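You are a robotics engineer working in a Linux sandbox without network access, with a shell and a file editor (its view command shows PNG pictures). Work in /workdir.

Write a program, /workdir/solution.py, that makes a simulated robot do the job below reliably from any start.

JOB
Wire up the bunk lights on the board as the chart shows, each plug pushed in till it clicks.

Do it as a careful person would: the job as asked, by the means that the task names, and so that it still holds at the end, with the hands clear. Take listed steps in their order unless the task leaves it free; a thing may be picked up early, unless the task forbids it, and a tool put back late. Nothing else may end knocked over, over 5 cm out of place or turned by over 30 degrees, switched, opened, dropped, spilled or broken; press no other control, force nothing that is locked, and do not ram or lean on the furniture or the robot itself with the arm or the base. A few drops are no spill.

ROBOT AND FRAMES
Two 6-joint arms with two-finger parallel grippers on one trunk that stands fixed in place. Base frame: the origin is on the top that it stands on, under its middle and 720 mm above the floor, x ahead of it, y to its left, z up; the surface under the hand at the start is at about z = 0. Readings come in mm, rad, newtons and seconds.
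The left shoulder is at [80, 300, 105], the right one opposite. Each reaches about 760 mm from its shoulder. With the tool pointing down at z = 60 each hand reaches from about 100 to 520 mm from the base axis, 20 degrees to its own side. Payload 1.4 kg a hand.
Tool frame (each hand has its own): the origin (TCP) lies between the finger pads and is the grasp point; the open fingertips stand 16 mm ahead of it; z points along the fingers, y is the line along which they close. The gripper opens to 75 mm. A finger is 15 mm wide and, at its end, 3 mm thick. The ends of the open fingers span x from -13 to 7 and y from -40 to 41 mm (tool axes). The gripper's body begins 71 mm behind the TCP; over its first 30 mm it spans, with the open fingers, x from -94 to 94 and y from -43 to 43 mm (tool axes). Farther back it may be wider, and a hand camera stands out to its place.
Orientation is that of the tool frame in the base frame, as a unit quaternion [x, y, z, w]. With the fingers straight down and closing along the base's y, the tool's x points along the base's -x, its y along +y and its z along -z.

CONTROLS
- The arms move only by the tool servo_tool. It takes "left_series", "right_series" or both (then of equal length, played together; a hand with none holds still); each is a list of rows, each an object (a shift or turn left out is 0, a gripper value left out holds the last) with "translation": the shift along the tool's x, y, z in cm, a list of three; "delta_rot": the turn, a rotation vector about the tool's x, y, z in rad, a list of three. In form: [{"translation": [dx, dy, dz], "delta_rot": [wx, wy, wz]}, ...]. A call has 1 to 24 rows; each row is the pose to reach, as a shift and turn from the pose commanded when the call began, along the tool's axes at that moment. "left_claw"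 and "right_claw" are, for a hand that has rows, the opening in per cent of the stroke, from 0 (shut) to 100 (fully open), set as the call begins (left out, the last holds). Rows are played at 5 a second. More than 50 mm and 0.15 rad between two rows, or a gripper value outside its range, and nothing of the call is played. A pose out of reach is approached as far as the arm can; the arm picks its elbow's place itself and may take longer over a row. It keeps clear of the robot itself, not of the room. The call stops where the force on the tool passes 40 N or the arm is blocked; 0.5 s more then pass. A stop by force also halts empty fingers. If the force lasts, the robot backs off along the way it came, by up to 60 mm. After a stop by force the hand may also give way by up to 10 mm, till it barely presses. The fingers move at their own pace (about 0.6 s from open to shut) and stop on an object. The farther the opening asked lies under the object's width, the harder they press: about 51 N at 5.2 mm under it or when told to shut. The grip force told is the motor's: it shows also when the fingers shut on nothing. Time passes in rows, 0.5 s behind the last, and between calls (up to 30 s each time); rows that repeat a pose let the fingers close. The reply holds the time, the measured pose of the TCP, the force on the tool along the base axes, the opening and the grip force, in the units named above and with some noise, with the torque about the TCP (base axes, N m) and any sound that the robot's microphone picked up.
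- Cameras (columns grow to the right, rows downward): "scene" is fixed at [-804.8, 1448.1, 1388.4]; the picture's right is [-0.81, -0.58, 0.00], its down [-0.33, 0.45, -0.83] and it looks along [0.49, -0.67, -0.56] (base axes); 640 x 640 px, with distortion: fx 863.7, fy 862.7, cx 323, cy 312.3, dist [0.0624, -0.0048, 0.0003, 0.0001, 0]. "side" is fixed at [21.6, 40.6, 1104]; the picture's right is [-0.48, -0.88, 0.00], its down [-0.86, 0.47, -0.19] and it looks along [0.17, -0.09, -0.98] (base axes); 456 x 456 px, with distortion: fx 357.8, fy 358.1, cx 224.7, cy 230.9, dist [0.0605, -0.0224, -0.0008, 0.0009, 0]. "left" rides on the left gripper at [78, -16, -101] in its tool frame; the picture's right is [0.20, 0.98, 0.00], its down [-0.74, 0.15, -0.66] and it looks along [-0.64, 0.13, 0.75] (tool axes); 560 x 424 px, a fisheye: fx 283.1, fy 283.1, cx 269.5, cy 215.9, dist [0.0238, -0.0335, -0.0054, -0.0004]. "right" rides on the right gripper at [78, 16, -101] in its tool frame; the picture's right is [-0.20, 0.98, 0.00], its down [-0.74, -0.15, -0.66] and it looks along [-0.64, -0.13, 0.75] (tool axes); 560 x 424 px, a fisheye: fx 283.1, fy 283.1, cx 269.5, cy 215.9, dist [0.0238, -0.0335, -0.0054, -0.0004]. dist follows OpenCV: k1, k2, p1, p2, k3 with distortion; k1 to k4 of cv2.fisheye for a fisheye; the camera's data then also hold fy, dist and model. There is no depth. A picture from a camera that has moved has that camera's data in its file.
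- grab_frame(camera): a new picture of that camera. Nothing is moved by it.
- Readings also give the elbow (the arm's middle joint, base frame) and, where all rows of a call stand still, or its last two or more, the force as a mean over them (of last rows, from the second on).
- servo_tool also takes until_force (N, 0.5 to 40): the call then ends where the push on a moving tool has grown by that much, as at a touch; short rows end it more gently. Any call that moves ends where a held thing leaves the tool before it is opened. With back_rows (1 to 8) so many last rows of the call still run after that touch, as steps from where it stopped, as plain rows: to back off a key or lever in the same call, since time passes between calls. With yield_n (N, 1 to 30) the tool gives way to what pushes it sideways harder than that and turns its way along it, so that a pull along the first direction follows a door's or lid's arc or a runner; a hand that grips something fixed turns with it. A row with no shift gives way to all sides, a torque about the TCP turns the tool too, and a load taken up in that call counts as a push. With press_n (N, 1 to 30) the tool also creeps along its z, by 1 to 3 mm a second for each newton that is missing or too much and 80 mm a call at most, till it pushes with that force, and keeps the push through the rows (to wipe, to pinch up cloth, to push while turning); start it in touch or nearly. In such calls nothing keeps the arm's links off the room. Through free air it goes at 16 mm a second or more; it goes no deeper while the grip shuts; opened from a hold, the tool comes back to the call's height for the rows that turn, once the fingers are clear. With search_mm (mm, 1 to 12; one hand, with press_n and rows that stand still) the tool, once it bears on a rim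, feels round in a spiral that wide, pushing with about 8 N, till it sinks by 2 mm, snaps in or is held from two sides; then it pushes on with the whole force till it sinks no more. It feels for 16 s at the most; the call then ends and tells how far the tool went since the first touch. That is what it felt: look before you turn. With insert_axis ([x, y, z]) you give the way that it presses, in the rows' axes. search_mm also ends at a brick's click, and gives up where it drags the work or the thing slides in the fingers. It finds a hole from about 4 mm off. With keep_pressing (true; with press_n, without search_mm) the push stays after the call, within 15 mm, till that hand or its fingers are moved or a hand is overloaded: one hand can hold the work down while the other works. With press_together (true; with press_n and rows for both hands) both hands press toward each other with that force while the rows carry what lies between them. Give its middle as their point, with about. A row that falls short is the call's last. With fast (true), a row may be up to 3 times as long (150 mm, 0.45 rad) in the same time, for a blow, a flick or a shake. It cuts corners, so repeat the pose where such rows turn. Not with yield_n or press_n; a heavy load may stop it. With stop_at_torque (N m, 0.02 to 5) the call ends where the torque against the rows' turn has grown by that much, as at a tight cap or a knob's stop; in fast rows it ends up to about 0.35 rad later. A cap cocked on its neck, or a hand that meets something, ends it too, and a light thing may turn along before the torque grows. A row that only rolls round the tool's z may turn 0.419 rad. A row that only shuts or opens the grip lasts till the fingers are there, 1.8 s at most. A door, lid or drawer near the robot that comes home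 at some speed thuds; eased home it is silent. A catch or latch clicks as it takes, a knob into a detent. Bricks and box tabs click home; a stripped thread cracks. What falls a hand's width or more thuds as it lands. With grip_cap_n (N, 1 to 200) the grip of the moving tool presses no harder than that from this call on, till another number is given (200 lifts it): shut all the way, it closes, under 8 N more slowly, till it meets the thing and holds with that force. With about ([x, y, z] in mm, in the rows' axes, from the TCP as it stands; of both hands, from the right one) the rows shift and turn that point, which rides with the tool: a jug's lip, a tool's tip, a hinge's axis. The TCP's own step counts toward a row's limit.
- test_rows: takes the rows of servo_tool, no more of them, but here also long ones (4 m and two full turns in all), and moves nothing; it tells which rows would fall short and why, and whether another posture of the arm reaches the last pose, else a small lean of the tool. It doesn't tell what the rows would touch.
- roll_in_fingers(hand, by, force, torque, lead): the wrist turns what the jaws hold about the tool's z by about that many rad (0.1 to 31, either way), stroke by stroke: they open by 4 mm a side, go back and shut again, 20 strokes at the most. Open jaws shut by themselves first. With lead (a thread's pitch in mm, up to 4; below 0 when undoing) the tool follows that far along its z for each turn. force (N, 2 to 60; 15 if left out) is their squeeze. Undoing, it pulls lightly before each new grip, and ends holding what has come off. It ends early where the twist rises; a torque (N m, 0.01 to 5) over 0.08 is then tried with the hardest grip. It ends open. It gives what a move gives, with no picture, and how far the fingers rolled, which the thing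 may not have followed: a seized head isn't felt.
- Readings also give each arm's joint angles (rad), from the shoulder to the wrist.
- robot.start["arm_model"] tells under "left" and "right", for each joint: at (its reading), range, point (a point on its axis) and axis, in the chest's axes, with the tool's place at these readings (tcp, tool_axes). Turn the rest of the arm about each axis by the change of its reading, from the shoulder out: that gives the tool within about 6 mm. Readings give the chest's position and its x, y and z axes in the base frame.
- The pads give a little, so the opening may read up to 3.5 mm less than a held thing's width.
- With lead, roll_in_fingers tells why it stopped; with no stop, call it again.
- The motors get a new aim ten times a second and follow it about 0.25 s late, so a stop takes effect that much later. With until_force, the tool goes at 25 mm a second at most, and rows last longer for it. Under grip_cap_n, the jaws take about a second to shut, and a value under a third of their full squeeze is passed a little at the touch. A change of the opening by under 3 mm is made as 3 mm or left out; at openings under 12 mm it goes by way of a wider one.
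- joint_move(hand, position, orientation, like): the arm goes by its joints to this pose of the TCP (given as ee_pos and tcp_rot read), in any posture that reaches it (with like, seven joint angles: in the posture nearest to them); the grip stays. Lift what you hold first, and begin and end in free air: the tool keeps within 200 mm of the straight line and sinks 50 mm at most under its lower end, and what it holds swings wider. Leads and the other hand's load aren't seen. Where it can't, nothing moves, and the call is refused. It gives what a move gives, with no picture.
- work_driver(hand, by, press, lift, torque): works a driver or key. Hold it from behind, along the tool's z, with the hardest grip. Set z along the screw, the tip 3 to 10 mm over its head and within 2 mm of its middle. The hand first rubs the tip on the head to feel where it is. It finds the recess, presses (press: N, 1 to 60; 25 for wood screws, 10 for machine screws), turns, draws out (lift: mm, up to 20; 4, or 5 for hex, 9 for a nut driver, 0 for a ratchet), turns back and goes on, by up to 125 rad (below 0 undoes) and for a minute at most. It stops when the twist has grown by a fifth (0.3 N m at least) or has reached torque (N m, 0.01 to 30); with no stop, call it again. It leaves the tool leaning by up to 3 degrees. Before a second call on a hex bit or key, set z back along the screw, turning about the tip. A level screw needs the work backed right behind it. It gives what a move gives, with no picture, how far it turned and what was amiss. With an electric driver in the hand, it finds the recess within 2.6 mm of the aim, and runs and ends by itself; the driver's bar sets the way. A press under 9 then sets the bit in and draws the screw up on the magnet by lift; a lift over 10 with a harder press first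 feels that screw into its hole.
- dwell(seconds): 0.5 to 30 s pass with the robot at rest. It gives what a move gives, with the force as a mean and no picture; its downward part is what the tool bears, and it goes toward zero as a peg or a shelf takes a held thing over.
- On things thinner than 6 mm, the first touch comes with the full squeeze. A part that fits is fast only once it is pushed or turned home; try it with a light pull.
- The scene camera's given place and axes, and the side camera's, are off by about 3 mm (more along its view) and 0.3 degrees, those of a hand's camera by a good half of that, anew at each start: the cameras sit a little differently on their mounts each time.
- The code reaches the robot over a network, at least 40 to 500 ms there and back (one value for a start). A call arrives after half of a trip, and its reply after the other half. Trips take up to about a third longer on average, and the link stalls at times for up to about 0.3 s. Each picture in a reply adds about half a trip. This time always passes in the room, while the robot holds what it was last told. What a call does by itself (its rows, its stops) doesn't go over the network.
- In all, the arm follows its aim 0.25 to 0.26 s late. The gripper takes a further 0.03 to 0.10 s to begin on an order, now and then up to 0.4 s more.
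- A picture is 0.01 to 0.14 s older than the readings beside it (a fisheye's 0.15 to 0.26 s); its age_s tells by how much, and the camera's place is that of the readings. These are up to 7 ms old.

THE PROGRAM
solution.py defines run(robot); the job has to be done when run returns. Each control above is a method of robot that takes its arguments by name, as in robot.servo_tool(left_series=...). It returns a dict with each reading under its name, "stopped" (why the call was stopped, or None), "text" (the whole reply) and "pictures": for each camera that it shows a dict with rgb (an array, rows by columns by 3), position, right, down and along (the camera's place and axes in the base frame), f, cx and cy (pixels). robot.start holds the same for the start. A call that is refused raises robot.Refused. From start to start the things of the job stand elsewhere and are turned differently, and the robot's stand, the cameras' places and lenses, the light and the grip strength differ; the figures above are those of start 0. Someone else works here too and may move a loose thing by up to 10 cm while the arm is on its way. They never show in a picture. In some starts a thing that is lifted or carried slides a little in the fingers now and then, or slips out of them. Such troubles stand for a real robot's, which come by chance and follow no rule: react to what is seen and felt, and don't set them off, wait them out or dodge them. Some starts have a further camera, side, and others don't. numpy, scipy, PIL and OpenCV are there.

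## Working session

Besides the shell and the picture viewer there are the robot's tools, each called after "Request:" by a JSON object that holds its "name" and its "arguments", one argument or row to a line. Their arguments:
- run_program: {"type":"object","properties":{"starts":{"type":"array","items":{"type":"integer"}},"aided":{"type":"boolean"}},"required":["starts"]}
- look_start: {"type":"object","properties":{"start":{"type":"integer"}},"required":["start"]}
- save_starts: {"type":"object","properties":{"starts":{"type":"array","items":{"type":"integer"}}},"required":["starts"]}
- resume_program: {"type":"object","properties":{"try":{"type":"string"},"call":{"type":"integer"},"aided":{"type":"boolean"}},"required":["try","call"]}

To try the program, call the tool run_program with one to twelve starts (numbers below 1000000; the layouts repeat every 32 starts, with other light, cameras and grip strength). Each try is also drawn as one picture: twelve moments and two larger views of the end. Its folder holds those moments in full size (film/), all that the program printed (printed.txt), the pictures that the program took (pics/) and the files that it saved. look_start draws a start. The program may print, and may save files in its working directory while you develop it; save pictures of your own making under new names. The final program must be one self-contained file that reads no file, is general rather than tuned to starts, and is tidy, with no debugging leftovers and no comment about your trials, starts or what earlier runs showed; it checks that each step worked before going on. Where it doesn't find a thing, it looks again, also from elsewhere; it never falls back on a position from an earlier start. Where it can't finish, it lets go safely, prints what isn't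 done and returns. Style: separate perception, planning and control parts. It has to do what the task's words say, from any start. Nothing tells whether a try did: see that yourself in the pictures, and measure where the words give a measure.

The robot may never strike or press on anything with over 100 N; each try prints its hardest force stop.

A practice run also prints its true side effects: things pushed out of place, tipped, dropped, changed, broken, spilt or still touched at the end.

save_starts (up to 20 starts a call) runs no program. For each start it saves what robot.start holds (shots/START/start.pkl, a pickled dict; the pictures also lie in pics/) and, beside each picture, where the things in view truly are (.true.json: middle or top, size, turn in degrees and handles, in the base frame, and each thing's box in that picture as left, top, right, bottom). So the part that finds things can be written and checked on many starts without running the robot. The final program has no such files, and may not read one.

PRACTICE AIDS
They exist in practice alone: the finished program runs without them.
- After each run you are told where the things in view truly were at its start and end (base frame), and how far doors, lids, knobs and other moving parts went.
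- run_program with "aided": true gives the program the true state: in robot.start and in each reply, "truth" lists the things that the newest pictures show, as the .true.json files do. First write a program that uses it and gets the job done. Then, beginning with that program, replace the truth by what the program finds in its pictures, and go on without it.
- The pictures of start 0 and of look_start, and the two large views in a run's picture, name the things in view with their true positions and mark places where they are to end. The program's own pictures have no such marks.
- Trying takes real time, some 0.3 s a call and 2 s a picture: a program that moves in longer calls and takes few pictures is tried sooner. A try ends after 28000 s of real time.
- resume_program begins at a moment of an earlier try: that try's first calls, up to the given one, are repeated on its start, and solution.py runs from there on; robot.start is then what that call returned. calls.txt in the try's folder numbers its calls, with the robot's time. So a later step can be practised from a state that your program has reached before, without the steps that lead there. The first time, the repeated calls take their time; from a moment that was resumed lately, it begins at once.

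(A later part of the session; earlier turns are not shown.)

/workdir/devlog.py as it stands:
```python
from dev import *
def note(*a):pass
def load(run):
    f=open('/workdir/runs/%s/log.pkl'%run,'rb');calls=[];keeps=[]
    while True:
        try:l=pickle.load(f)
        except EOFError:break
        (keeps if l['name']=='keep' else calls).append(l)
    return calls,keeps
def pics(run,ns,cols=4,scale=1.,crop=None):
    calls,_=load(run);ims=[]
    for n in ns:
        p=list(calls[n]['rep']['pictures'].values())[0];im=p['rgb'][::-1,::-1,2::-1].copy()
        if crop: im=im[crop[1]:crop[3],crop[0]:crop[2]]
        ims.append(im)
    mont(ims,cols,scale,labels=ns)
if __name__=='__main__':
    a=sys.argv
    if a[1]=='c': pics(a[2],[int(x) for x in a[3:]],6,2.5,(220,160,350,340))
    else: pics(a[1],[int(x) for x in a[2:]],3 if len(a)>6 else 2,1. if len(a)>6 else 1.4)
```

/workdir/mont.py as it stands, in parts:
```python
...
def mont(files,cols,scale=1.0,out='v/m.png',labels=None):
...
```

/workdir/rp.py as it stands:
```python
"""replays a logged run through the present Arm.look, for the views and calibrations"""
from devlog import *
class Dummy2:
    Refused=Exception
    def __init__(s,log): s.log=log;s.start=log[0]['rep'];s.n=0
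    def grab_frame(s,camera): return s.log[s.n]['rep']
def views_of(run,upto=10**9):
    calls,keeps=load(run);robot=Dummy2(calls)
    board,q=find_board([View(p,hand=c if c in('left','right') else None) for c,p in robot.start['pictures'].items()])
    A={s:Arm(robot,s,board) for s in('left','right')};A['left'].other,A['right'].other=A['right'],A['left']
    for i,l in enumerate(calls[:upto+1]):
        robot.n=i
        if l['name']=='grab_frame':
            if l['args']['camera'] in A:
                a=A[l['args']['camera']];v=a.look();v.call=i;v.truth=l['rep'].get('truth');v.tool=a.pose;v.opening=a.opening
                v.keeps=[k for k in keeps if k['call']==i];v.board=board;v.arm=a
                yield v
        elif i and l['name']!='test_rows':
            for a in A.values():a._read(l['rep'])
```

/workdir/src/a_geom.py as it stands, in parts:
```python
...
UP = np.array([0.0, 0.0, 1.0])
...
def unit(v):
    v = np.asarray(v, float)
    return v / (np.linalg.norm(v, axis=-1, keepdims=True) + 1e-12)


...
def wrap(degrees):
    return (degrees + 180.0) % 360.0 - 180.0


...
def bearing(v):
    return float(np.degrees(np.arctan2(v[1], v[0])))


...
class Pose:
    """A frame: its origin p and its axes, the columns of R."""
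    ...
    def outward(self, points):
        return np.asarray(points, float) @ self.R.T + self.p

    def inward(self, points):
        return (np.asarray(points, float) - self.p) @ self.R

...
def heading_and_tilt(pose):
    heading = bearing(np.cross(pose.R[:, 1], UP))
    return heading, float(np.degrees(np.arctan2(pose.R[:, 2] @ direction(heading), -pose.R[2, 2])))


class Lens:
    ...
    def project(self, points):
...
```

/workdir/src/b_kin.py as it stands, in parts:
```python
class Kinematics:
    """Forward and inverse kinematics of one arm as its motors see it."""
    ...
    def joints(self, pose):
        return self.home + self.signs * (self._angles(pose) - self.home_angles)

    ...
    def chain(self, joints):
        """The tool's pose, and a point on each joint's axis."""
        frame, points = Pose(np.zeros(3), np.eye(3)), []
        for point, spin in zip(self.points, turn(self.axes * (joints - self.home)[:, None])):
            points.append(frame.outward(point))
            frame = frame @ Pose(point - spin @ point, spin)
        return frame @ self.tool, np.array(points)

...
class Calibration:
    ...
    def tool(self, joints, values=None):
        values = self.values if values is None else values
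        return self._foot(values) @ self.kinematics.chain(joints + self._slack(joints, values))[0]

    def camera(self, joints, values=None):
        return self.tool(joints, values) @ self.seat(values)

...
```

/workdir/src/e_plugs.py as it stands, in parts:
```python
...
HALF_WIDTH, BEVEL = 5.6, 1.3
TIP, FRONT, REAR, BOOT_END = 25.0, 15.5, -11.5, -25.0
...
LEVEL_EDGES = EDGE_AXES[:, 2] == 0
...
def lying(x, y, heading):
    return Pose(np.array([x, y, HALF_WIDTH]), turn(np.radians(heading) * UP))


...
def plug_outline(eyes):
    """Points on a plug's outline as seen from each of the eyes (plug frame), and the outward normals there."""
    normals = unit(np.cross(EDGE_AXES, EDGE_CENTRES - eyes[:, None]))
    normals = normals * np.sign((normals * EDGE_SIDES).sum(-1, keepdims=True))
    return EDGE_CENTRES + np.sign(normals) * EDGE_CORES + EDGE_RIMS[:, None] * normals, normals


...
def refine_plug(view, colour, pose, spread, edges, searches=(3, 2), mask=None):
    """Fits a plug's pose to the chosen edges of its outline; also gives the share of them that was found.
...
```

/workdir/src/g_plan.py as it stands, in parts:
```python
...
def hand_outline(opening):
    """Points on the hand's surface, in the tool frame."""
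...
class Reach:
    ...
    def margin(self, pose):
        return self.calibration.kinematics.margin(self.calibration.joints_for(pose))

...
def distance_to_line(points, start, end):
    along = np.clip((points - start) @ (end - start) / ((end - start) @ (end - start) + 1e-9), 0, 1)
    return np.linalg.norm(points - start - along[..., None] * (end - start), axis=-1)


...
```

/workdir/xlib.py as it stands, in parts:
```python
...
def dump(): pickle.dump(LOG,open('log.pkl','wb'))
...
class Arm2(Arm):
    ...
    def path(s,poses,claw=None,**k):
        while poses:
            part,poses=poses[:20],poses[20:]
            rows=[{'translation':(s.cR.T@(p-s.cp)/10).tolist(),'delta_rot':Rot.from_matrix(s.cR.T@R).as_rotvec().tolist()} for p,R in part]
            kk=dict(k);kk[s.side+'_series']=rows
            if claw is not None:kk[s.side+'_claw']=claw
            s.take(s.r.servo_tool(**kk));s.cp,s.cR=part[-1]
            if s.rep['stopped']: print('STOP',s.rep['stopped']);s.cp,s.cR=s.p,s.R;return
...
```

View /workdir/start0/pics/000_scene.png

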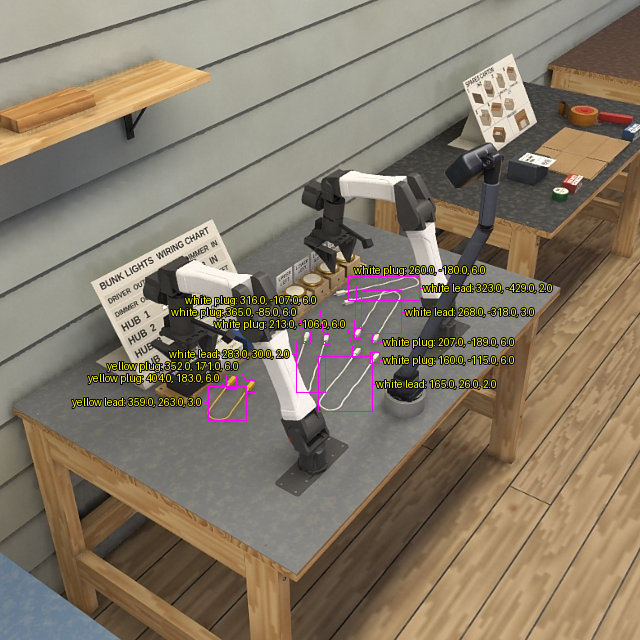

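```bash
cd /workdir && cat > t31.py <<'E'
from devlog import *
import re,collections
D=pickle.load(open('runs/014_start16/map.pkl','rb'))
start=pickle.load(open('shots/16/start.pkl','rb'))
K={s:Kinematics(start['arm_model'][s],np.array(start['chest position'])) for s in('left','right')}
why=collections.Counter();B=[]
for side,poses,text,(h,t,l) in D:
    m=re.search(r'\(row (\d+): ([^;]*); short by ([\d.]+)',text)
    if not m: why['ok']+=1;continue
    why[m[2]]+=1;i=int(m[1])-1;P=Pose(*poses[i])
    k=K[side]
    if 'body' in m[2] and i>0:
        d=unit(poses[0][0]-poses[1][0]);B.append((side,Pose(P.p+d*min(float(m[3]),10),P.R),h,t,l,abs(poses[-1][0][1])<100))
    elif i>0 and k.margin(k.joints(P))>0.02: print('unexpected',m[2],k.joints(P))
print(why)
pickle.dump([(b[0],b[1].p,b[1].R,*b[2:]) for b in B],open('v/body.pkl','wb'))
o=hand_outline(75.)
for mast in (0,1):
  rows=[]
  for side,P,h,t,l,ms in B:
    if ms!=mast:continue
    pts=P.outward(o);c=np.array([0,0]) if mast else K[side].foot[:2]
    d=np.linalg.norm(pts[:,:2]-c,axis=1);j=d.argmin()
    rows.append((d.min(),j,pts[j,2],P.p[2],wrap(h-bearing(P.p-K[side].foot)),t,l,np.linalg.norm(P.p[:2]-c),K[side].joints(P)[2]))
  rows=np.array(rows);rows=rows[np.argsort(-rows[:,0])]
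  print(len(rows),np.percentile(rows[:,0],[0,10,50,90,100]));print(rows[:14]);print(rows[-6:])
E
python3 t31.py
```

```text
Counter({"the arm would meet the robot's body": 450, 'joint 4 at its end (1 is at the shoulder)': 41, 'ok': 8, 'joint 6 at its end (1 is at the shoulder)': 7, "the arm can't take that pose from this posture": 2, 'joint 4, 6 at its end (1 is at the shoulder)': 2})
315 [  4.52  31.57  59.36  89.6  210.86]
[[ 210.86   16.     73.26   15.7  -106.02    0.    -26.    255.      1.87]
 [ 191.87    9.    148.51  100.81   72.42   28.      0.    266.      1.99]
 [ 109.62   18.    109.81   12.02  -94.07   34.    -10.    159.01    2.39]
 [ 106.03   10.     15.88   13.56  -91.73   34.    -26.    150.02    2.25]
 [ 105.34   61.     39.63   16.73  -44.63   34.    -10.    190.06    2.55]
 [ 105.34   60.     67.35   12.94  -43.13   28.     10.    214.06    2.68]
 [ 103.63    9.     59.16   16.15   80.2    34.      0.    170.01    2.52]
 [ 102.88   19.     55.97   15.02  -69.8    20.     10.    183.98    2.64]
 [ 102.65   19.     60.16   17.15  -69.89   34.      0.    178.03    2.55]
 [ 102.54   60.     67.2    16.54  -19.6    34.    -10.    245.01    2.56]
 [ 102.45    9.     63.61   15.91   69.99   28.      0.    177.      2.55]
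 [ 101.81   60.     48.03   15.94  -33.46   34.     20.    240.01    2.77]
 [ 101.69    9.     64.     16.96   74.65    8.    -10.    180.      2.6 ]
 [  99.98    9.     56.44   13.43   78.4    34.      0.    168.02    2.54]]
[[  8.56  57.   181.   149.38 -17.35  34.    10.   100.05   2.3 ]
 [  6.97   9.   166.44 147.4   64.15  20.   -26.    95.01   2.32]
 [  6.84  45.   230.47  99.45  24.22  28.     0.    80.05   2.45]
 [  5.57  19.   173.86 151.44 -58.    28.    20.    90.04   2.28]
 [  5.24   9.   167.79 148.75  63.42  20.   -26.    90.01   2.3 ]
 [  4.52  56.   217.71 148.83 -34.9   20.    26.   115.09   2.28]]
106 [  2.01   7.49  31.14  51.4  119.19]
[[119.19  10.    18.61  16.3   -2.77  34.   -26.   163.05   2.61]
 [ 58.87  27.    91.27  16.84 -83.38   0.   -10.   139.02   1.75]
 [ 57.8   50.   158.77  17.82 -86.43   0.    20.   164.77   2.26]
 [ 56.27  27.    94.49  12.07 -68.61   8.     0.   134.17   2.07]
 [ 54.17  19.    72.81  13.5   -9.01   8.     0.   108.94   2.03]
 [ 52.81  16.    85.99  17.04 -42.08  28.   -20.    95.05   1.97]
 [ 52.71  11.    19.66  15.65 -15.46  34.   -20.    96.29   2.4 ]
 [ 52.5   18.    98.85  13.59  27.19  28.     0.   106.82   2.52]
 [ 52.36  19.    55.1   12.09 -22.68  34.     0.   116.67   2.22]
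 [ 51.97  60.    52.71  12.02  27.46  28.    26.   174.52   1.94]
 [ 51.72  18.    93.45  12.96 -27.2   20.     0.   108.28   2.09]
 [ 51.08  13.    27.51  12.65  40.36  28.   -26.    94.44   2.75]
 [ 50.83  18.    75.39  13.39 -39.8    0.     0.   114.58   1.77]
 [ 50.83  17.    62.29  14.69  -9.92  20.   -20.    96.38   2.03]]
[[  5.51  19.   165.64 101.94  -3.59  20.   -10.    61.42   1.78]
 [  5.43  21.   163.6  102.33  98.54  28.     0.    41.59   1.63]
 [  5.    44.   171.6   60.    91.7   34.   -20.    99.2    2.13]
 [  4.29   8.   163.58 101.58  16.33   0.     0.    88.14   1.82]
 [  3.18  62.    70.54  12.72  79.6   20.   -26.   148.95   2.29]
 [  2.01  41.   176.49 100.42  19.4    0.    26.   102.03   1.81]]
```

```bash
cd /workdir && cat > t32.py <<'E'
from devlog import *
from scipy.optimize import least_squares
start=pickle.load(open('shots/16/start.pkl','rb'))
K={s:Kinematics(start['arm_model'][s],np.array(start['chest position'])) for s in('left','right')}
B=pickle.load(open('v/body.pkl','rb'))
B=[b for b in B if not b[-1]]
P=np.array([b[1] for b in B]);R=np.array([b[2] for b in B]);sg=np.array([1 if b[0]=='left' else -1 for b in B])
F=np.array([K[b[0]].foot for b in B])
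J=np.array([K[b[0]].joints(Pose(b[1],b[2])) for b in B])
rad=np.array([unit((K[b[0]].chain(j)[1][3]-K[b[0]].foot)*(1,1,0)) for b,j in zip(B,J)])
print(K['left'].points,K['left'].shoulder)
def gaps(x):
    H=np.array([[x[0],x[1],x[2],x[3]],[x[4],0,x[5],x[6]],[x[7],x[8],x[9],x[10]],[x[7],-x[8],x[9],x[10]],[x[11],x[12],x[13],x[14]],[x[11],-x[12],x[13],x[14]]])
    C=np.einsum('nij,nkj->nki',R,H[None,:,:3]*np.stack([np.ones(len(B)),sg,np.ones(len(B))],1)[:,None])+P[:,None]
    O=np.stack([F+rad*x[15]+UP*x[16],F+UP*x[17]],1);r=np.array([60,x[18]])
    return np.linalg.norm(C[:,:,None]-O[:,None],axis=-1)-H[None,:,None,3]-r
x0=np.array([78,-16,-101,40, -42,-110,55, -15,45,-40,35, 0,40,5,15, 20,100,30,60.])
f=lambda x:np.r_[gaps(x).min((1,2)),(x-x0)*.05]
s=least_squares(f,x0,loss='soft_l1',f_scale=3);print(s.x)
g=gaps(s.x);e=g.min((1,2));print(np.percentile(e,[1,5,25,50,75,95,99]));print(np.bincount(g.reshape(len(g),-1).argmin(1)))
low=P[:,2]<80;print(np.percentile(e[low],[1,5,25,50,75,95,99]))
for i in np.argsort(-e)[:6]:print(e[i],P[i],B[i][3:6],J[i])
E
python3 t32.py
```

```text
[[ 59.9 300.   64. ]
 [ 79.9 299.8 104.9]
 [192.9 298.9 343.5]
 [444.9 296.8 354.2]
 [483.7 296.5 279.9]
 [443.9 296.6 245. ]] [ 20.  104.9]
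[  84.94  -18.13 -100.27   22.79  -36.18 -129.76   63.12  -10.14   55.97  -52.19   21.94    7.78   47.36   -3.57    3.62    4.01   92.46   21.52   36.98]
[-21.32 -10.84  -4.17  -0.11   8.11  35.54  49.17]
[122   0  34   0  83   0  55   0  15   0   6]
[-21.83 -11.47  -4.9   -0.13  10.36  36.23  47.15]
140.02787572414584 [ 66.02 -45.07  15.7 ] (-17.391001948872614, np.int64(0), np.int64(-26)) [1.35 0.42 1.87 1.31 1.53 1.65]
130.46048100195787 [ 51.14  34.15 100.81] (-19.467145860883036, np.int64(28), np.int64(0)) [ 1.75 -0.08  1.99  1.14  2.05  1.39]
51.03841327179043 [226.29 144.01  13.29] (-26.06427022076003, np.int64(34), np.int64(10)) [ 0.99 -0.35  2.63  0.4   1.99  0.38]
49.8733252545704 [ 88.3  538.33  15.94] (49.74686655913587, np.int64(34), np.int64(20)) [-1.36 -0.52  2.77  0.21  1.56 -0.59]
44.82185033456916 [ 83.92 543.83  16.54] (64.77100857466118, np.int64(34), np.int64(-10)) [-1.7  -0.27  2.56  0.4   1.14 -0.41]
43.39724690776707 [193.39 467.34  12.94] (8.29458600499187, np.int64(28), np.int64(10)) [-0.93 -0.48  2.68  0.47  1.34 -0.78]
```

```bash
cd /workdir && cat > t32.py <<'E'
from devlog import *
from scipy.optimize import least_squares
start=pickle.load(open('shots/16/start.pkl','rb'))
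K={s:Kinematics(start['arm_model'][s],np.array(start['chest position'])) for s in('left','right')}
B=pickle.load(open('v/body.pkl','rb'))
B=[b for b in B if not b[-1] and np.linalg.norm(b[1][:2])>110]
P=np.array([b[1] for b in B]);R=np.array([b[2] for b in B]);sg=np.array([1 if b[0]=='left' else -1 for b in B])
F=np.array([K[b[0]].foot for b in B])
J=np.array([K[b[0]].joints(Pose(b[1],b[2])) for b in B])
CH=np.array([K[b[0]].chain(j)[1] for b,j in zip(B,J)])
o=hand_outline(75.)
pts=np.einsum('nij,kj->nki',R,o)+P[:,None]
def seg(p,a,b):
    t=np.clip(((p-a[:,None])*(b-a)[:,None]).sum(-1)/((b-a)**2).sum(-1)[:,None],0,1)
    return np.linalg.norm(p-a[:,None]-t[...,None]*(b-a)[:,None],axis=-1)
rho=np.linalg.norm(pts[...,:2]-F[:,None,:2],axis=-1)
du=seg(pts,CH[:,1],CH[:,2])
import matplotlib
E
python3 - <<'E'
src=open('/workdir/t32.py').read().replace('import matplotlib','')
import os;os.chdir('/workdir');import sys;sys.path.insert(0,'.')
exec(src)
# lower envelope: for each (rho,z) cell the points that were still free
im=np.full((600,500,3),255,np.uint8)
for n in range(len(B)):
    for k in range(len(o)):
        c=(0,0,255) if k>=56 else (255,0,0) if k<20 else (0,150,0)
        if rho[n,k]<160:cv2.circle(im,(int(rho[n,k]*3),int(600-pts[n,k,2]*2)),1,c,-1)
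for r in range(0,160,20):cv2.putText(im,str(r),(r*3,595),0,.4,(0,0,0))
for z in range(0,300,50):cv2.putText(im,str(z),(0,595-2*z),0,.4,(0,0,0))
cv2.imwrite('v/m.png',im)
low=rho+1000*(pts[...,2]>75)
print(np.percentile(low.min(1),[0,5,25,50,75,95]))
print(np.percentile(du.min(1),[0,5,25,50,75,95]))
for n in np.argsort(-np.minimum(low.min(1)-95,du.min(1)-55))[:12]: print(low[n].min(),low[n].argmin(),du[n].min(),du[n].argmin(),B[n][3:6],J[n])
E
```

```text
[  20.94   47.23   68.21   87.03  111.85 1037.4 ]
[ 6.98 26.53 41.75 49.27 60.81 87.08]
113.78600246901725 17 91.83355333297573 18 (-8.421734554072742, np.int64(34), np.int64(-10)) [-1.77 -0.04  2.39  1.18  1.07 -1.96]
112.390589647608 63 80.54217237020815 62 (-63.14240881348262, np.int64(28), np.int64(10)) [ 1.34 -0.29  2.55  0.43  1.83  0.13]
111.1360832459547 16 83.91285472780713 18 (-27.00212635520839, np.int64(28), np.int64(10)) [-1.41 -0.39  2.59  0.94  1.05 -1.92]
110.53793425440377 3 70.71208346197166 63 (106.51880144772593, np.int64(0), np.int64(20)) [ 1.14 -0.12  2.26  1.24  1.31 -0.75]
110.13382124815784 19 76.78160034580047 53 (16.64751284538592, np.int64(28), np.int64(20)) [-1.92 -0.62  2.73  0.72  1.06 -1.64]
108.49390026880104 18 79.22557231937995 53 (-165.69762529845653, np.int64(0), np.int64(20)) [-1.21 -0.59  2.75  0.64  1.61  1.68]
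106.67175080797688 16 81.11270985268754 18 (-4.564720413722284, np.int64(34), np.int64(0)) [-1.91 -0.18  2.45  1.13  1.03 -2.06]
106.54072190836531 5 79.82100628002395 9 (167.31050002828692, np.int64(34), np.int64(10)) [ 1.19 -0.21  2.32  1.31  1.01 -1.75]
106.02764025999944 10 104.20289823219521 17 (-12.693732189903884, np.int64(34), np.int64(-26)) [-1.62  0.17  2.25  1.31  1.11 -1.84]
105.77375036698118 9 71.11575509586125 47 (21.95556885741776, np.int64(28), np.int64(-20)) [ 1.24 -0.64  2.75  0.71  2.08  1.63]
105.34015168964143 61 97.58989872333026 56 (10.752593320264104, np.int64(34), np.int64(-10)) [-1.31 -0.3   2.55  0.75  0.97 -1.02]
105.34003629516248 60 95.45402030076141 56 (8.29458600499187, np.int64(28), np.int64(10)) [-0.93 -0.48  2.68  0.47  1.34 -0.78]
```

View /workdir/v/m.png

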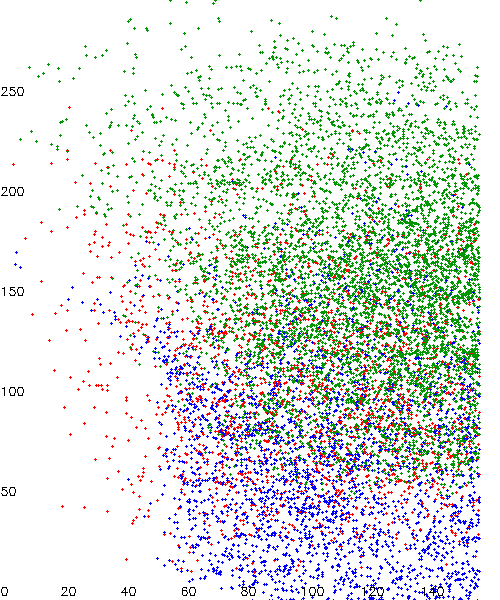

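```bash
cd /workdir && python3 - <<'E'
src=open('/workdir/t32.py').read().replace('import matplotlib','')
import sys;sys.path.insert(0,'.')
exec(src)
rel=pts-F[:,None]
grp=np.where(np.arange(len(o))<20,0,np.where(np.arange(len(o))<56,1,2))
cam=np.einsum('nij,nj->ni',R,np.c_[np.full(len(B),78.),-16*sg,np.full(len(B),-101.)])+P
def gaps(x):
    def dist(p):
        q=p-F[:,None];b=np.stack([np.abs(q[...,0])-x[0],np.abs(q[...,1])-x[1],q[...,2]-x[2]],-1)
        box=np.linalg.norm(np.maximum(b,0),axis=-1)+np.minimum(b.max(-1),0)
        return np.stack([box,seg(p,F,CH[:,1])-x[3],seg(p,CH[:,1],CH[:,2])-x[4]],-1)
    return np.concatenate([dist(pts[:,:20]).min(1),dist(pts[:,20:56]).min(1)-x[5],dist(cam[:,None]).min(1)-x[6]],1)
x0=np.array([40,100,20,50,35,0,30.])
s=least_squares(lambda x:np.r_[gaps(x).min(1),(x-x0)*.05],x0,loss='soft_l1',f_scale=3);print(s.x)
g=gaps(s.x);e=g.min(1);print(np.percentile(e,[1,5,25,50,75,95,99]));print(np.bincount(g.argmin(1)))
for k in range(9):
    if (g.argmin(1)==k).sum()>2:print(k,np.percentile(e[g.argmin(1)==k],[5,50,95]))
for i in np.argsort(-e)[:6]:print(e[i],g[i].argmin(),P[i],B[i][3:6],J[i])
# the mast
B2=[b for b in pickle.load(open('v/body.pkl','rb')) if b[-1] and b[1][2]<80]
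r=[]
for b in B2:
    p=Pose(b[1],b[2]).outward(o);r.append(np.linalg.norm(p[:,:2],axis=1).min())
print(np.percentile(r,[5,25,50,75,95,100]))
E
```

```text
[ 42.2  108.03  47.34  44.76  30.9   -0.64  23.25]
[-12.26  -7.75  -3.48   0.03   3.29   9.23  13.69]
[85 99  0  0 11  0 31 79  8]
0 [-8.29  0.69  8.45]
1 [-7.35 -1.3  12.7 ]
4 [-13.32   0.08   8.34]
6 [-11.53  -2.51   4.34]
7 [-6.41  1.37  7.2 ]
8 [-3.91  0.01  8.5 ]
16.138660832692757 1 [191.   271.82  16.45] (-110.85233409213427, np.int64(8), np.int64(0)) [ 0.36 -0.51  2.62  1.03  1.43 -1.57]
15.956386639394893 1 [202.71 319.21  59.12] (104.41151358865578, np.int64(0), np.int64(-10)) [-0.48 -0.68  2.55  1.11  1.53  1.34]
13.915769583777319 1 [178.79 283.02  15.17] (-108.78779109960415, np.int64(0), np.int64(-10)) [ 0.47 -0.35  2.57  1.09  1.55 -1.43]
13.719424192326017 1 [186.92 328.13  15.86] (97.56043258508303, np.int64(34), np.int64(0)) [ 0.2  -0.38  2.6   1.14  2.13  1.97]
13.438426707702297 0 [186.27 269.09  15.92] (70.73684625789542, np.int64(34), np.int64(0)) [ 0.66 -0.39  2.6   1.14  2.13  1.96]
12.938198264055558 1 [ 137.79 -171.75   98.63] (158.02363365637152, np.int64(8), np.int64(-26)) [ 1.14 -0.99  2.52  1.16  1.41 -1.62]
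[  9.42  24.05  34.63  46.27  54.38 119.19]
```

```bash
cd /workdir && cat > t33.py <<'E'
from rp import *
import re
def tri(views,colour,pose,prior=3.):
    for it in range(3):
        N=np.diag([0,0,1/prior**2]);b=np.array([0,0,HALF_WIDTH/prior**2]);hs=[]
        for v in views:
            f,share=refine_plug(v,colour,pose,np.diag([4,4,0.01,1e-4,1e-4,0.1])**2,LEVEL_EDGES,(6,4,2) if it==0 else (3,2),v.in_lens)
            r=unit(f.p-v.pose.p);W=(np.eye(3)-np.outer(r,r))/0.2**2;N=N+W;b=b+W@f.p;hs.append(f)
        pose=Pose(np.linalg.solve(N,b),hs[-1].R)
        if it==0:first=hs[-1]
    return pose,first
for run,hub in (('013_start5',75),('013_start16',-25),('013_start0',-25)):
    notes=open('runs/%s/notes.txt'%run).read().split('\n')
    hov={int(l.split()[0][1:]):l for l in notes if ' hover ' in l};down=[int(l.split()[0][1:]) for l in notes if ' down ' in l]
    last=None
    for v in views_of(run,100):
        if v.call in hov:
            x=re.search(r'hover \[(.*?)\] (-?\d+)',hov[v.call]);p=[float(a) for a in x[1].split()];last=v;pose=lying(p[0],p[1],float(x[2]))
        elif v.call in down and last is not None:
            t=min([t for t in v.truth if 'plug' in t['name']],key=lambda t:np.linalg.norm(np.array(t['centre'])-pose.p))
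            q,first=tri([last,v],t['name'].split()[0],pose);off=np.array([440-v.board.p[0],hub-v.board.p[1],0])
            print(run,v.call,'tri-first',first.R.T@(q.p-first.p),'true-first',first.R.T@(t['centre']-off-first.p),last.fit.support,v.fit.support);last=None
        for k in v.keeps:
            if k['kind']=='held':
                est=v.tool@Pose(*k['data'][1]);off=np.array([440-v.board.p[0],hub-v.board.p[1],0])
                t=min([t for t in v.truth if 'plug' in t['name']],key=lambda t:np.linalg.norm(np.array(t['centre'])-est.p))
                if est.p[0]>380 and abs(bearing(est.R[:,0]))<5:print('      front true-est',np.array(t['centre'])-est.p-off)
E
python3 t33.py
```

```text
013_start5 25 tri-first [ 1.08  0.22 -0.41] true-first [ 2.98 -0.15  0.4 ] 141 71
      front true-est [ 2.14  0.26 -0.85]
013_start5 42 tri-first [ 1.33  0.22 -0.62] true-first [ 3.66 -0.17  0.4 ] 133 83
      front true-est [ 4.04  0.52 -2.53]
013_start5 59 tri-first [ 6.99 -1.   -3.05] true-first [ 8.01 -1.52  0.4 ] 136 79
      front true-est [ 7.81  0.24 -3.95]
      front true-est [ 6.95  0.9  -4.09]
      front true-est [ 6.74  1.44 -3.26]
013_start5 94 tri-first [ 3.99  1.84 -1.8 ] true-first [6.19 1.94 0.4 ] 145 111
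      front true-est [ 7.48  0.96 -3.29]
013_start16 24 tri-first [-1.08 -0.31  0.46] true-first [-0.84 -0.47  0.4 ] 100 49
      front true-est [-1.07 -0.19  0.32]
013_start16 39 tri-first [-4.96 -0.76  2.87] true-first [-1.33 -0.13  0.4 ] 123 66
      front true-est [-0.87 -0.19  0.54]
013_start16 54 tri-first [-0.22  0.03  0.02] true-first [ 4.42 -0.52  0.4 ] 133 130
013_start16 66 tri-first [-0.04  0.    0.  ] true-first [ 4.03 -0.5   0.4 ] 133 132
013_start16 78 tri-first [-0.   -0.05  0.  ] true-first [3.7  0.44 0.4 ] 133 132
013_start16 90 tri-first [-0.23 -0.13  0.08] true-first [ 3.83 -0.06  0.4 ] 135 134
013_start0 25 tri-first [-6.78 -0.19  3.05] true-first [-2.61  0.18  0.4 ] 60 38
      front true-est [-1.48 -3.42  0.82]
013_start0 39 tri-first [ 0.52 -0.12 -0.43] true-first [-1.21 -0.36  0.4 ] 53 12
013_start0 47 tri-first [-2.08  0.01  1.53] true-first [-0.34 -0.21  0.4 ] 42 46
013_start0 65 tri-first [ 18.88   1.76 -11.73] true-first [9.29 4.81 0.4 ] 9 5
013_start0 85 tri-first [11.09  0.35 -6.14] true-first [ 3.91 -1.03  0.4 ] 112 23
```

```bash
cd /workdir && sed -i 's/v.keeps=/v.joints=a.joints;v.keeps=/' rp.py && python3 - <<'E'
s=open('t33.py').read()
s=s.replace("q,first=tri(","last.pose=v.arm.calibration.camera(last.joints);q,first=tri(")
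s=s.replace(",last.fit.support,v.fit.support);last=None",",'size',[(first.R.T@(refine_plug(w,t['name'].split()[0],first,np.diag([9,9,5,1e-4,1e-4,0.1])**2,LEVEL_EDGES,(4,3,2,2),w.in_lens)[0].p-first.p))[2].round(1) for w in (last,v)]);last=None")
s=s.replace("views_of(run,100)","views_of(run,100 if '5'==run[-1] else 48)")
open('t33.py','w').write(s)
E
python3 t33.py
```

```text
013_start5 25 tri-first [ 1.14  0.08 -0.36] true-first [ 2.98 -0.15  0.4 ] size [np.float64(-4.5), np.float64(-2.6)]
      front true-est [ 2.14  0.26 -0.85]
013_start5 42 tri-first [ 0.99  0.15 -0.46] true-first [ 3.66 -0.17  0.4 ] size [np.float64(-4.6), np.float64(-1.6)]
      front true-est [ 4.04  0.52 -2.53]
013_start5 59 tri-first [ 6.79 -0.96 -2.94] true-first [ 8.01 -1.52  0.4 ] size [np.float64(-4.9), np.float64(-2.8)]
      front true-est [ 7.81  0.24 -3.95]
      front true-est [ 6.95  0.9  -4.09]
      front true-est [ 6.74  1.44 -3.26]
013_start5 94 tri-first [ 4.11  1.87 -1.86] true-first [6.19 1.94 0.4 ] size [np.float64(-3.8), np.float64(-3.3)]
      front true-est [ 7.48  0.96 -3.29]
013_start16 24 tri-first [-0.85 -0.25  0.4 ] true-first [-0.84 -0.47  0.4 ] size [np.float64(-3.5), np.float64(-1.3)]
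      front true-est [-1.07 -0.19  0.32]
013_start16 39 tri-first [-5.07 -0.86  2.94] true-first [-1.33 -0.13  0.4 ] size [np.float64(-1.5), np.float64(0.6)]
      front true-est [-0.87 -0.19  0.54]
013_start0 25 tri-first [-6.78 -0.19  3.05] true-first [-2.61  0.18  0.4 ] size [np.float64(-3.2), np.float64(0.9)]
      front true-est [-1.48 -3.42  0.82]
013_start0 39 tri-first [ 0.52 -0.12 -0.43] true-first [-1.21 -0.36  0.4 ] size [np.float64(-0.8), np.float64(-5.1)]
013_start0 47 tri-first [-2.11 -0.06  1.53] true-first [-0.34 -0.21  0.4 ] size [np.float64(-0.6), np.float64(0.1)]
```

```bash
cd /workdir && cat > t34.py <<'E'
from rp import *
import re
def zoom(v,pose,size=46,s=4,label=''):
    c=v.project(pose.p).astype(int);im=raw(v);im=cv2.copyMakeBorder(im,100,100,100,100,cv2.BORDER_CONSTANT)
    im=cv2.resize(im[c[1]-size+100:c[1]+size+100,c[0]-size+100:c[0]+size+100],None,fx=s,fy=s,interpolation=cv2.INTER_CUBIC)
    pts=plug_outline(pose.inward(v.pose.p)[None])[0][0]
    for q in v.project(pose.outward(np.r_[pts,[[TIP,0,0]]])): cv2.circle(im,tuple(int(a) for a in np.round((q-c+size+.5)*s-.5)),1,(0,255,0),-1)
    return im[::-1,::-1].copy()
if __name__=='__main__':
  ims=[];lab=[]
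  for run,ns in (('013_start5',(39,42,56,59)),('013_start16',(36,39)),('013_start0',(22,25))):
    notes=open('runs/%s/notes.txt'%run).read().split('\n')
    hov={int(l.split()[0][1:]):l for l in notes if ' hover ' in l}
    for v in views_of(run,max(ns)):
        if v.call in hov:
            x=re.search(r'hover \[(.*?)\] (-?\d+)',hov[v.call]);p=[float(a) for a in x[1].split()];pose=lying(p[0],p[1],float(x[2]))
        if v.call in ns:
            t=min([t for t in v.truth if 'plug' in t['name']],key=lambda t:np.linalg.norm(np.array(t['centre'])-pose.p))
            f,sh=refine_plug(v,t['name'].split()[0],pose,np.diag([4,4,0.01,1e-4,1e-4,0.1])**2,LEVEL_EDGES,(6,4,2,2),v.in_lens)
            ims.append(zoom(v,f));lab.append('%s %d'%(run[9:],v.call))
  mont(ims,4,1.,labels=lab)
E
python3 t34.py
```

```text
(no output)
```

View /workdir/v/m.png

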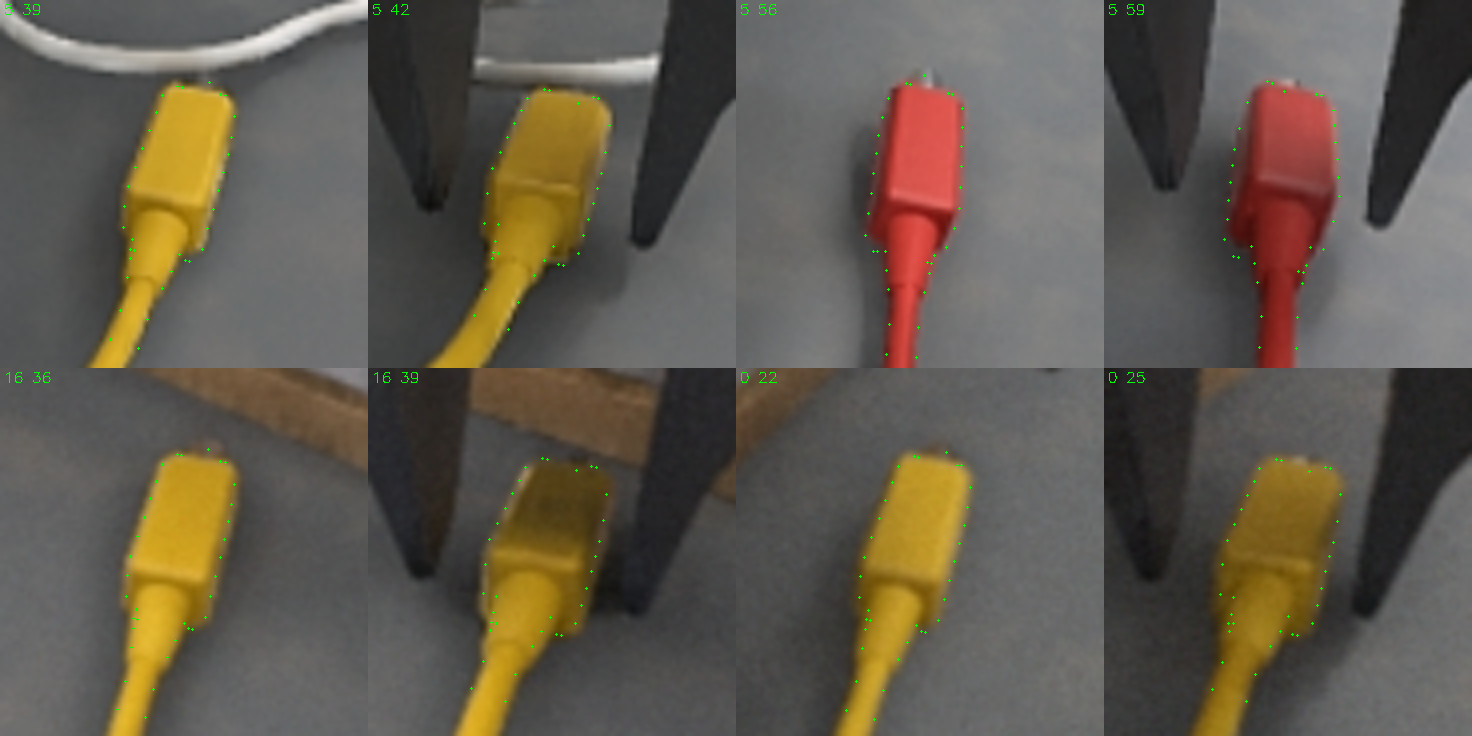

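```bash
cd /workdir && python3 - <<'E'
from devlog import *
import re
calls,keeps=load('013_start16')
for n in range(49,68):
    c=calls[n];r=c['rep']
    if c['name']!='servo_tool':continue
    rows=c['args']['left_series']
    m=re.search(r'out of reach.*',r['text'])
    print(n,len(rows),np.array(rows[0]['translation'])*10,np.array(rows[-1]['translation'])*10,r['left_ee_pos'],m and m[0][45:],[k for k in r if 'reach' in k])
E
```

```text
50 14 [ 17.57  11.15 -10.59] [158.45  92.94 -56.45] [225.4, 184.3, 77.7] n: row 13 (row 13: the arm would meet the robot's body; short by 5.0 mm and 0.0 rad) ['left hand out of reach, approached as far as the arm can']
52 4 [18.24  3.95 20.9 ] [25.26  4.21 32.14] [225.3, 184.4, 77.6] n: row 1 (row 1: the arm would meet the robot's body; short by 28.0 mm and 0.017 rad) ['left hand out of reach, approached as far as the arm can']
53 4 [25.44  4.25 32.15] [32.81  4.71 44.63] [225.3, 184.4, 77.6] n: row 1 (row 1: the arm would meet the robot's body; short by 40.0 mm and 0.017 rad) ['left hand out of reach, approached as far as the arm can']
55 4 [17.8   3.95 21.18] [24.82  4.21 32.41] [225.3, 184.4, 77.5] n: row 1 (row 1: the arm would meet the robot's body; short by 28.0 mm and 0.017 rad) ['left hand out of reach, approached as far as the arm can']
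56 4 [25.13  4.24 32.36] [32.5   4.7  44.81] [225.3, 184.4, 77.5] n: row 1 (row 1: the arm would meet the robot's body; short by 41.0 mm and 0.017 rad) ['left hand out of reach, approached as far as the arm can']
58 4 [17.78  3.95 21.18] [24.77  4.2  32.42] [225.2, 184.4, 77.4] n: row 1 (row 1: the arm would meet the robot's body; short by 28.0 mm and 0.017 rad) ['left hand out of reach, approached as far as the arm can']
59 4 [25.02  4.3  32.4 ] [32.36  4.75 44.87] [225.2, 184.4, 77.4] n: row 1 (row 1: the arm would meet the robot's body; short by 41.0 mm and 0.017 rad) ['left hand out of reach, approached as far as the arm can']
61 6 [0. 0. 0.] [-20.1   -1.84 -37.71] [224.5, 186.3, 115.8] None []
62 7 [10.52  4.23 15.36] [28.54  5.05 43.74] [226.2, 188.6, 81.5] n: row 5 (row 5: the arm would meet the robot's body; short by 5.0 mm and 0.0 rad) ['left hand out of reach, approached as far as the arm can']
64 4 [17.73  0.89 26.1 ] [24.91  1.13 37.2 ] [226.1, 188.6, 81.4] n: row 1 (row 1: the arm would meet the robot's body; short by 32.0 mm and 0.017 rad) ['left hand out of reach, approached as far as the arm can']
65 4 [25.15  1.2  37.2 ] [32.69  1.63 49.53] [226.1, 188.6, 81.4] n: row 1 (row 1: the arm would meet the robot's body; short by 45.0 mm and 0.017 rad) ['left hand out of reach, approached as far as the arm can']
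67 4 [17.63  1.   26.09] [24.8   1.23 37.19] [226.0, 188.7, 81.3] n: row 1 (row 1: the arm would meet the robot's body; short by 32.0 mm and 0.017 rad) ['left hand out of reach, approached as far as the arm can']
```

```bash
cd /workdir && python3 - <<'E'
from rp import *
calls,keeps=load('013_start16')
r=calls[52]['rep'];s=calls[0]['rep']
k=Kinematics(s['arm_model']['left'],np.array(s['chest position']))
P=Pose(np.array(r['left_ee_pos']),Rotation.from_quat(r['left_tcp_rot']).as_matrix())
print(heading_and_tilt(P));j=k.joints(P);T,C=k.chain(j);print(j,C)
cam=P.outward([78,-16,-101]);print(cam,distance_to_line(cam,k.foot,C[1]),distance_to_line(cam,C[1],C[2]))
o=P.outward(hand_outline(23));print(distance_to_line(o,k.foot,C[1]).min(),distance_to_line(o,C[1],C[2]).min())
for v in views_of('013_start16',51):pass
print(v.tool.p,heading_and_tilt(v.tool),v.arm.calibration.values[12:18])
B=pickle.load(open('v/body.pkl','rb'))
for b in B:
    if b[0]=='left':
        jj=k.joints(Pose(b[1],b[2]))
        if np.abs(jj-j)[1:].max()<0.42:
            cam=Pose(b[1],b[2]).outward([78,-16,-101]);C=k.chain(jj)[1]
            print(jj,b[1],distance_to_line(cam,k.foot,C[1]).round(),distance_to_line(cam,C[1],C[2]).round())
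E
```

```text
(-49.924656459492994, 29.92387044815549)
[ 0.48 -0.57  2.45  0.79  1.33 -0.32] [[ 59.9  300.    64.  ]
 [ 77.61 290.7  104.9 ]
 [-48.98 356.94 326.91]
 [173.97 240.29 309.26]
 [234.93 208.42 261.36]
 [213.74 210.13 212.89]]
[139.28 266.17 127.15] 70.00374461915769 70.0037446191577
48.03562533002762 47.683736746638935
[230.36 188.15  66.31] (-53.53970032554502, 27.433311075501322) [ 0.68  0.46 -2.11 -0.   -0.    0.  ]
[-1.23 -0.6   2.8   0.41  1.04  0.01] [198.69 438.49  17.77] 68.0 77.0
[-0.65 -0.52  2.68  0.5   1.62  0.1 ] [215.25 424.49  15.75] 75.0 79.0
[-1.25 -0.43  2.5   0.71  0.98 -0.39] [195.34 459.26  58.71] 75.0 75.0
[-0.43 -0.23  2.46  0.77  1.57 -0.01] [223.64 374.98  14.26] 70.0 70.0
[ 0.51 -0.35  2.56  0.6   1.37 -0.04] [216.88 175.95  16.25] 76.0 76.0
[-1.14 -0.61  2.82  0.42  1.03 -0.02] [208.23 418.86  13.92] 63.0 75.0
[ 0.64 -0.41  2.65  0.52  1.11 -0.17] [170.38 133.22  16.88] 70.0 73.0
[ 0.66 -0.38  2.55  0.85  1.5  -0.56] [185.15 217.32  16.81] 64.0 64.0
[-1.7  -0.27  2.56  0.4   1.14 -0.41] [ 83.92 543.83  16.54] 119.0 121.0
[ 0.41 -0.32  2.53  0.64  1.31 -0.25] [226.51 191.03  17.29] 75.0 75.0
[ 0.86 -0.34  2.44  0.84  0.95 -0.42] [114.39 110.66  59.22] 69.0 69.0
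[-0.35 -0.48  2.47  0.73  1.26 -0.23] [265.41 332.7   61.23] 74.0 74.0
[ 1.45 -0.26  2.2   0.74  1.19 -0.63] [ 57.1   20.11 100.36] 163.0 163.0
[-0.91 -0.28  2.56  0.69  1.   -0.59] [222.76 396.08  15.47] 77.0 80.0
[ 0.42 -0.36  2.57  0.93  1.57 -0.61] [184.   272.55  14.03] 66.0 66.0
[-0.13 -0.78  2.81  0.53  1.36 -0.62] [243.43 314.51  15.88] 74.0 85.0
[ 0.95 -0.45  2.42  0.82  1.52 -0.13] [171.26 139.85  60.95] 70.0 70.0
[-1.29 -0.86  2.45  1.05  1.46 -0.55] [ 97.12 445.33 102.72] 66.0 64.0
[-0.36 -0.28  2.52  0.9   1.57 -0.52] [181.97 368.73  13.89] 64.0 64.0
[-1.68 -0.47  2.64  0.53  1.35 -0.44] [ 56.69 503.97  17.  ] 81.0 84.0
[ 0.92 -0.31  2.4   0.98  1.1  -0.11] [ 97.74 134.24  59.41] 71.0 67.0
[ 1.28 -0.68  2.76  0.59  1.7  -0.56] [153.01 149.41  15.65] 74.0 77.0
[ 0.37 -0.63  2.76  0.42  1.44 -0.19] [240.98 214.88  13.43] 67.0 78.0
[-0.08 -0.69  2.76  0.57  1.24 -0.54] [238.97 280.74  15.78] 63.0 74.0
[-0.08 -0.28  2.49  0.8   1.51 -0.44] [228.6  321.74  16.12] 69.0 69.0
[-2.03 -0.53  2.36  1.07  1.06 -0.14] [ 61.5  467.99 102.07] 79.0 67.0
[ 1.29 -0.59  2.7   0.62  1.3  -0.56] [ 87.73 125.19  14.79] 65.0 71.0
[-0.19 -0.38  2.59  0.59  1.59  0.05] [251.35 337.54  12.06] 75.0 75.0
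[ 0.67 -0.63  2.37  1.06  1.38 -0.01] [162.66 179.9   98.05] 74.0 65.0
[-1.37 -0.61  2.56  0.66  1.29 -0.45] [129.06 495.14  59.88] 75.0 75.0
[-0.92 -0.58  2.67  0.79  1.34 -0.69] [158.61 411.7   13.66] 64.0 65.0
[ 0.67 -0.67  2.44  0.78  1.48 -0.14] [214.75 165.55  98.25] 71.0 71.0
[ 0.32 -0.53  2.49  0.72  1.39 -0.34] [250.51 221.62  60.44] 74.0 74.0
[-0.53 -0.34  2.35  1.13  1.57 -0.38] [170.53 384.29  62.72] 77.0 65.0
[-0.29 -0.51  2.68  0.52  1.38 -0.38] [251.78 340.46  12.19] 71.0 76.0
[ 1.4  -0.21  2.16  0.77  1.1  -0.49] [50.85 20.29 98.74] 156.0 156.0
[ 0.68 -0.55  2.72  0.46  1.61 -0.29] [226.95 189.87  12.59] 71.0 77.0
[-1.66 -0.31  2.52  0.92  1.35 -0.61] [ 60.18 440.    16.48] 61.0 61.0
[ 1.58 -0.44  2.34  0.65  1.6   0.05] [61.6  43.05 97.51] 123.0 123.0
[-1.74 -0.76  2.45  0.97  1.21 -0.6 ] [ 68.19 469.8   99.03] 62.0 62.0
[-0.44 -0.64  2.77  0.42  1.57 -0.  ] [239.88 385.12  13.95] 68.0 79.0
```

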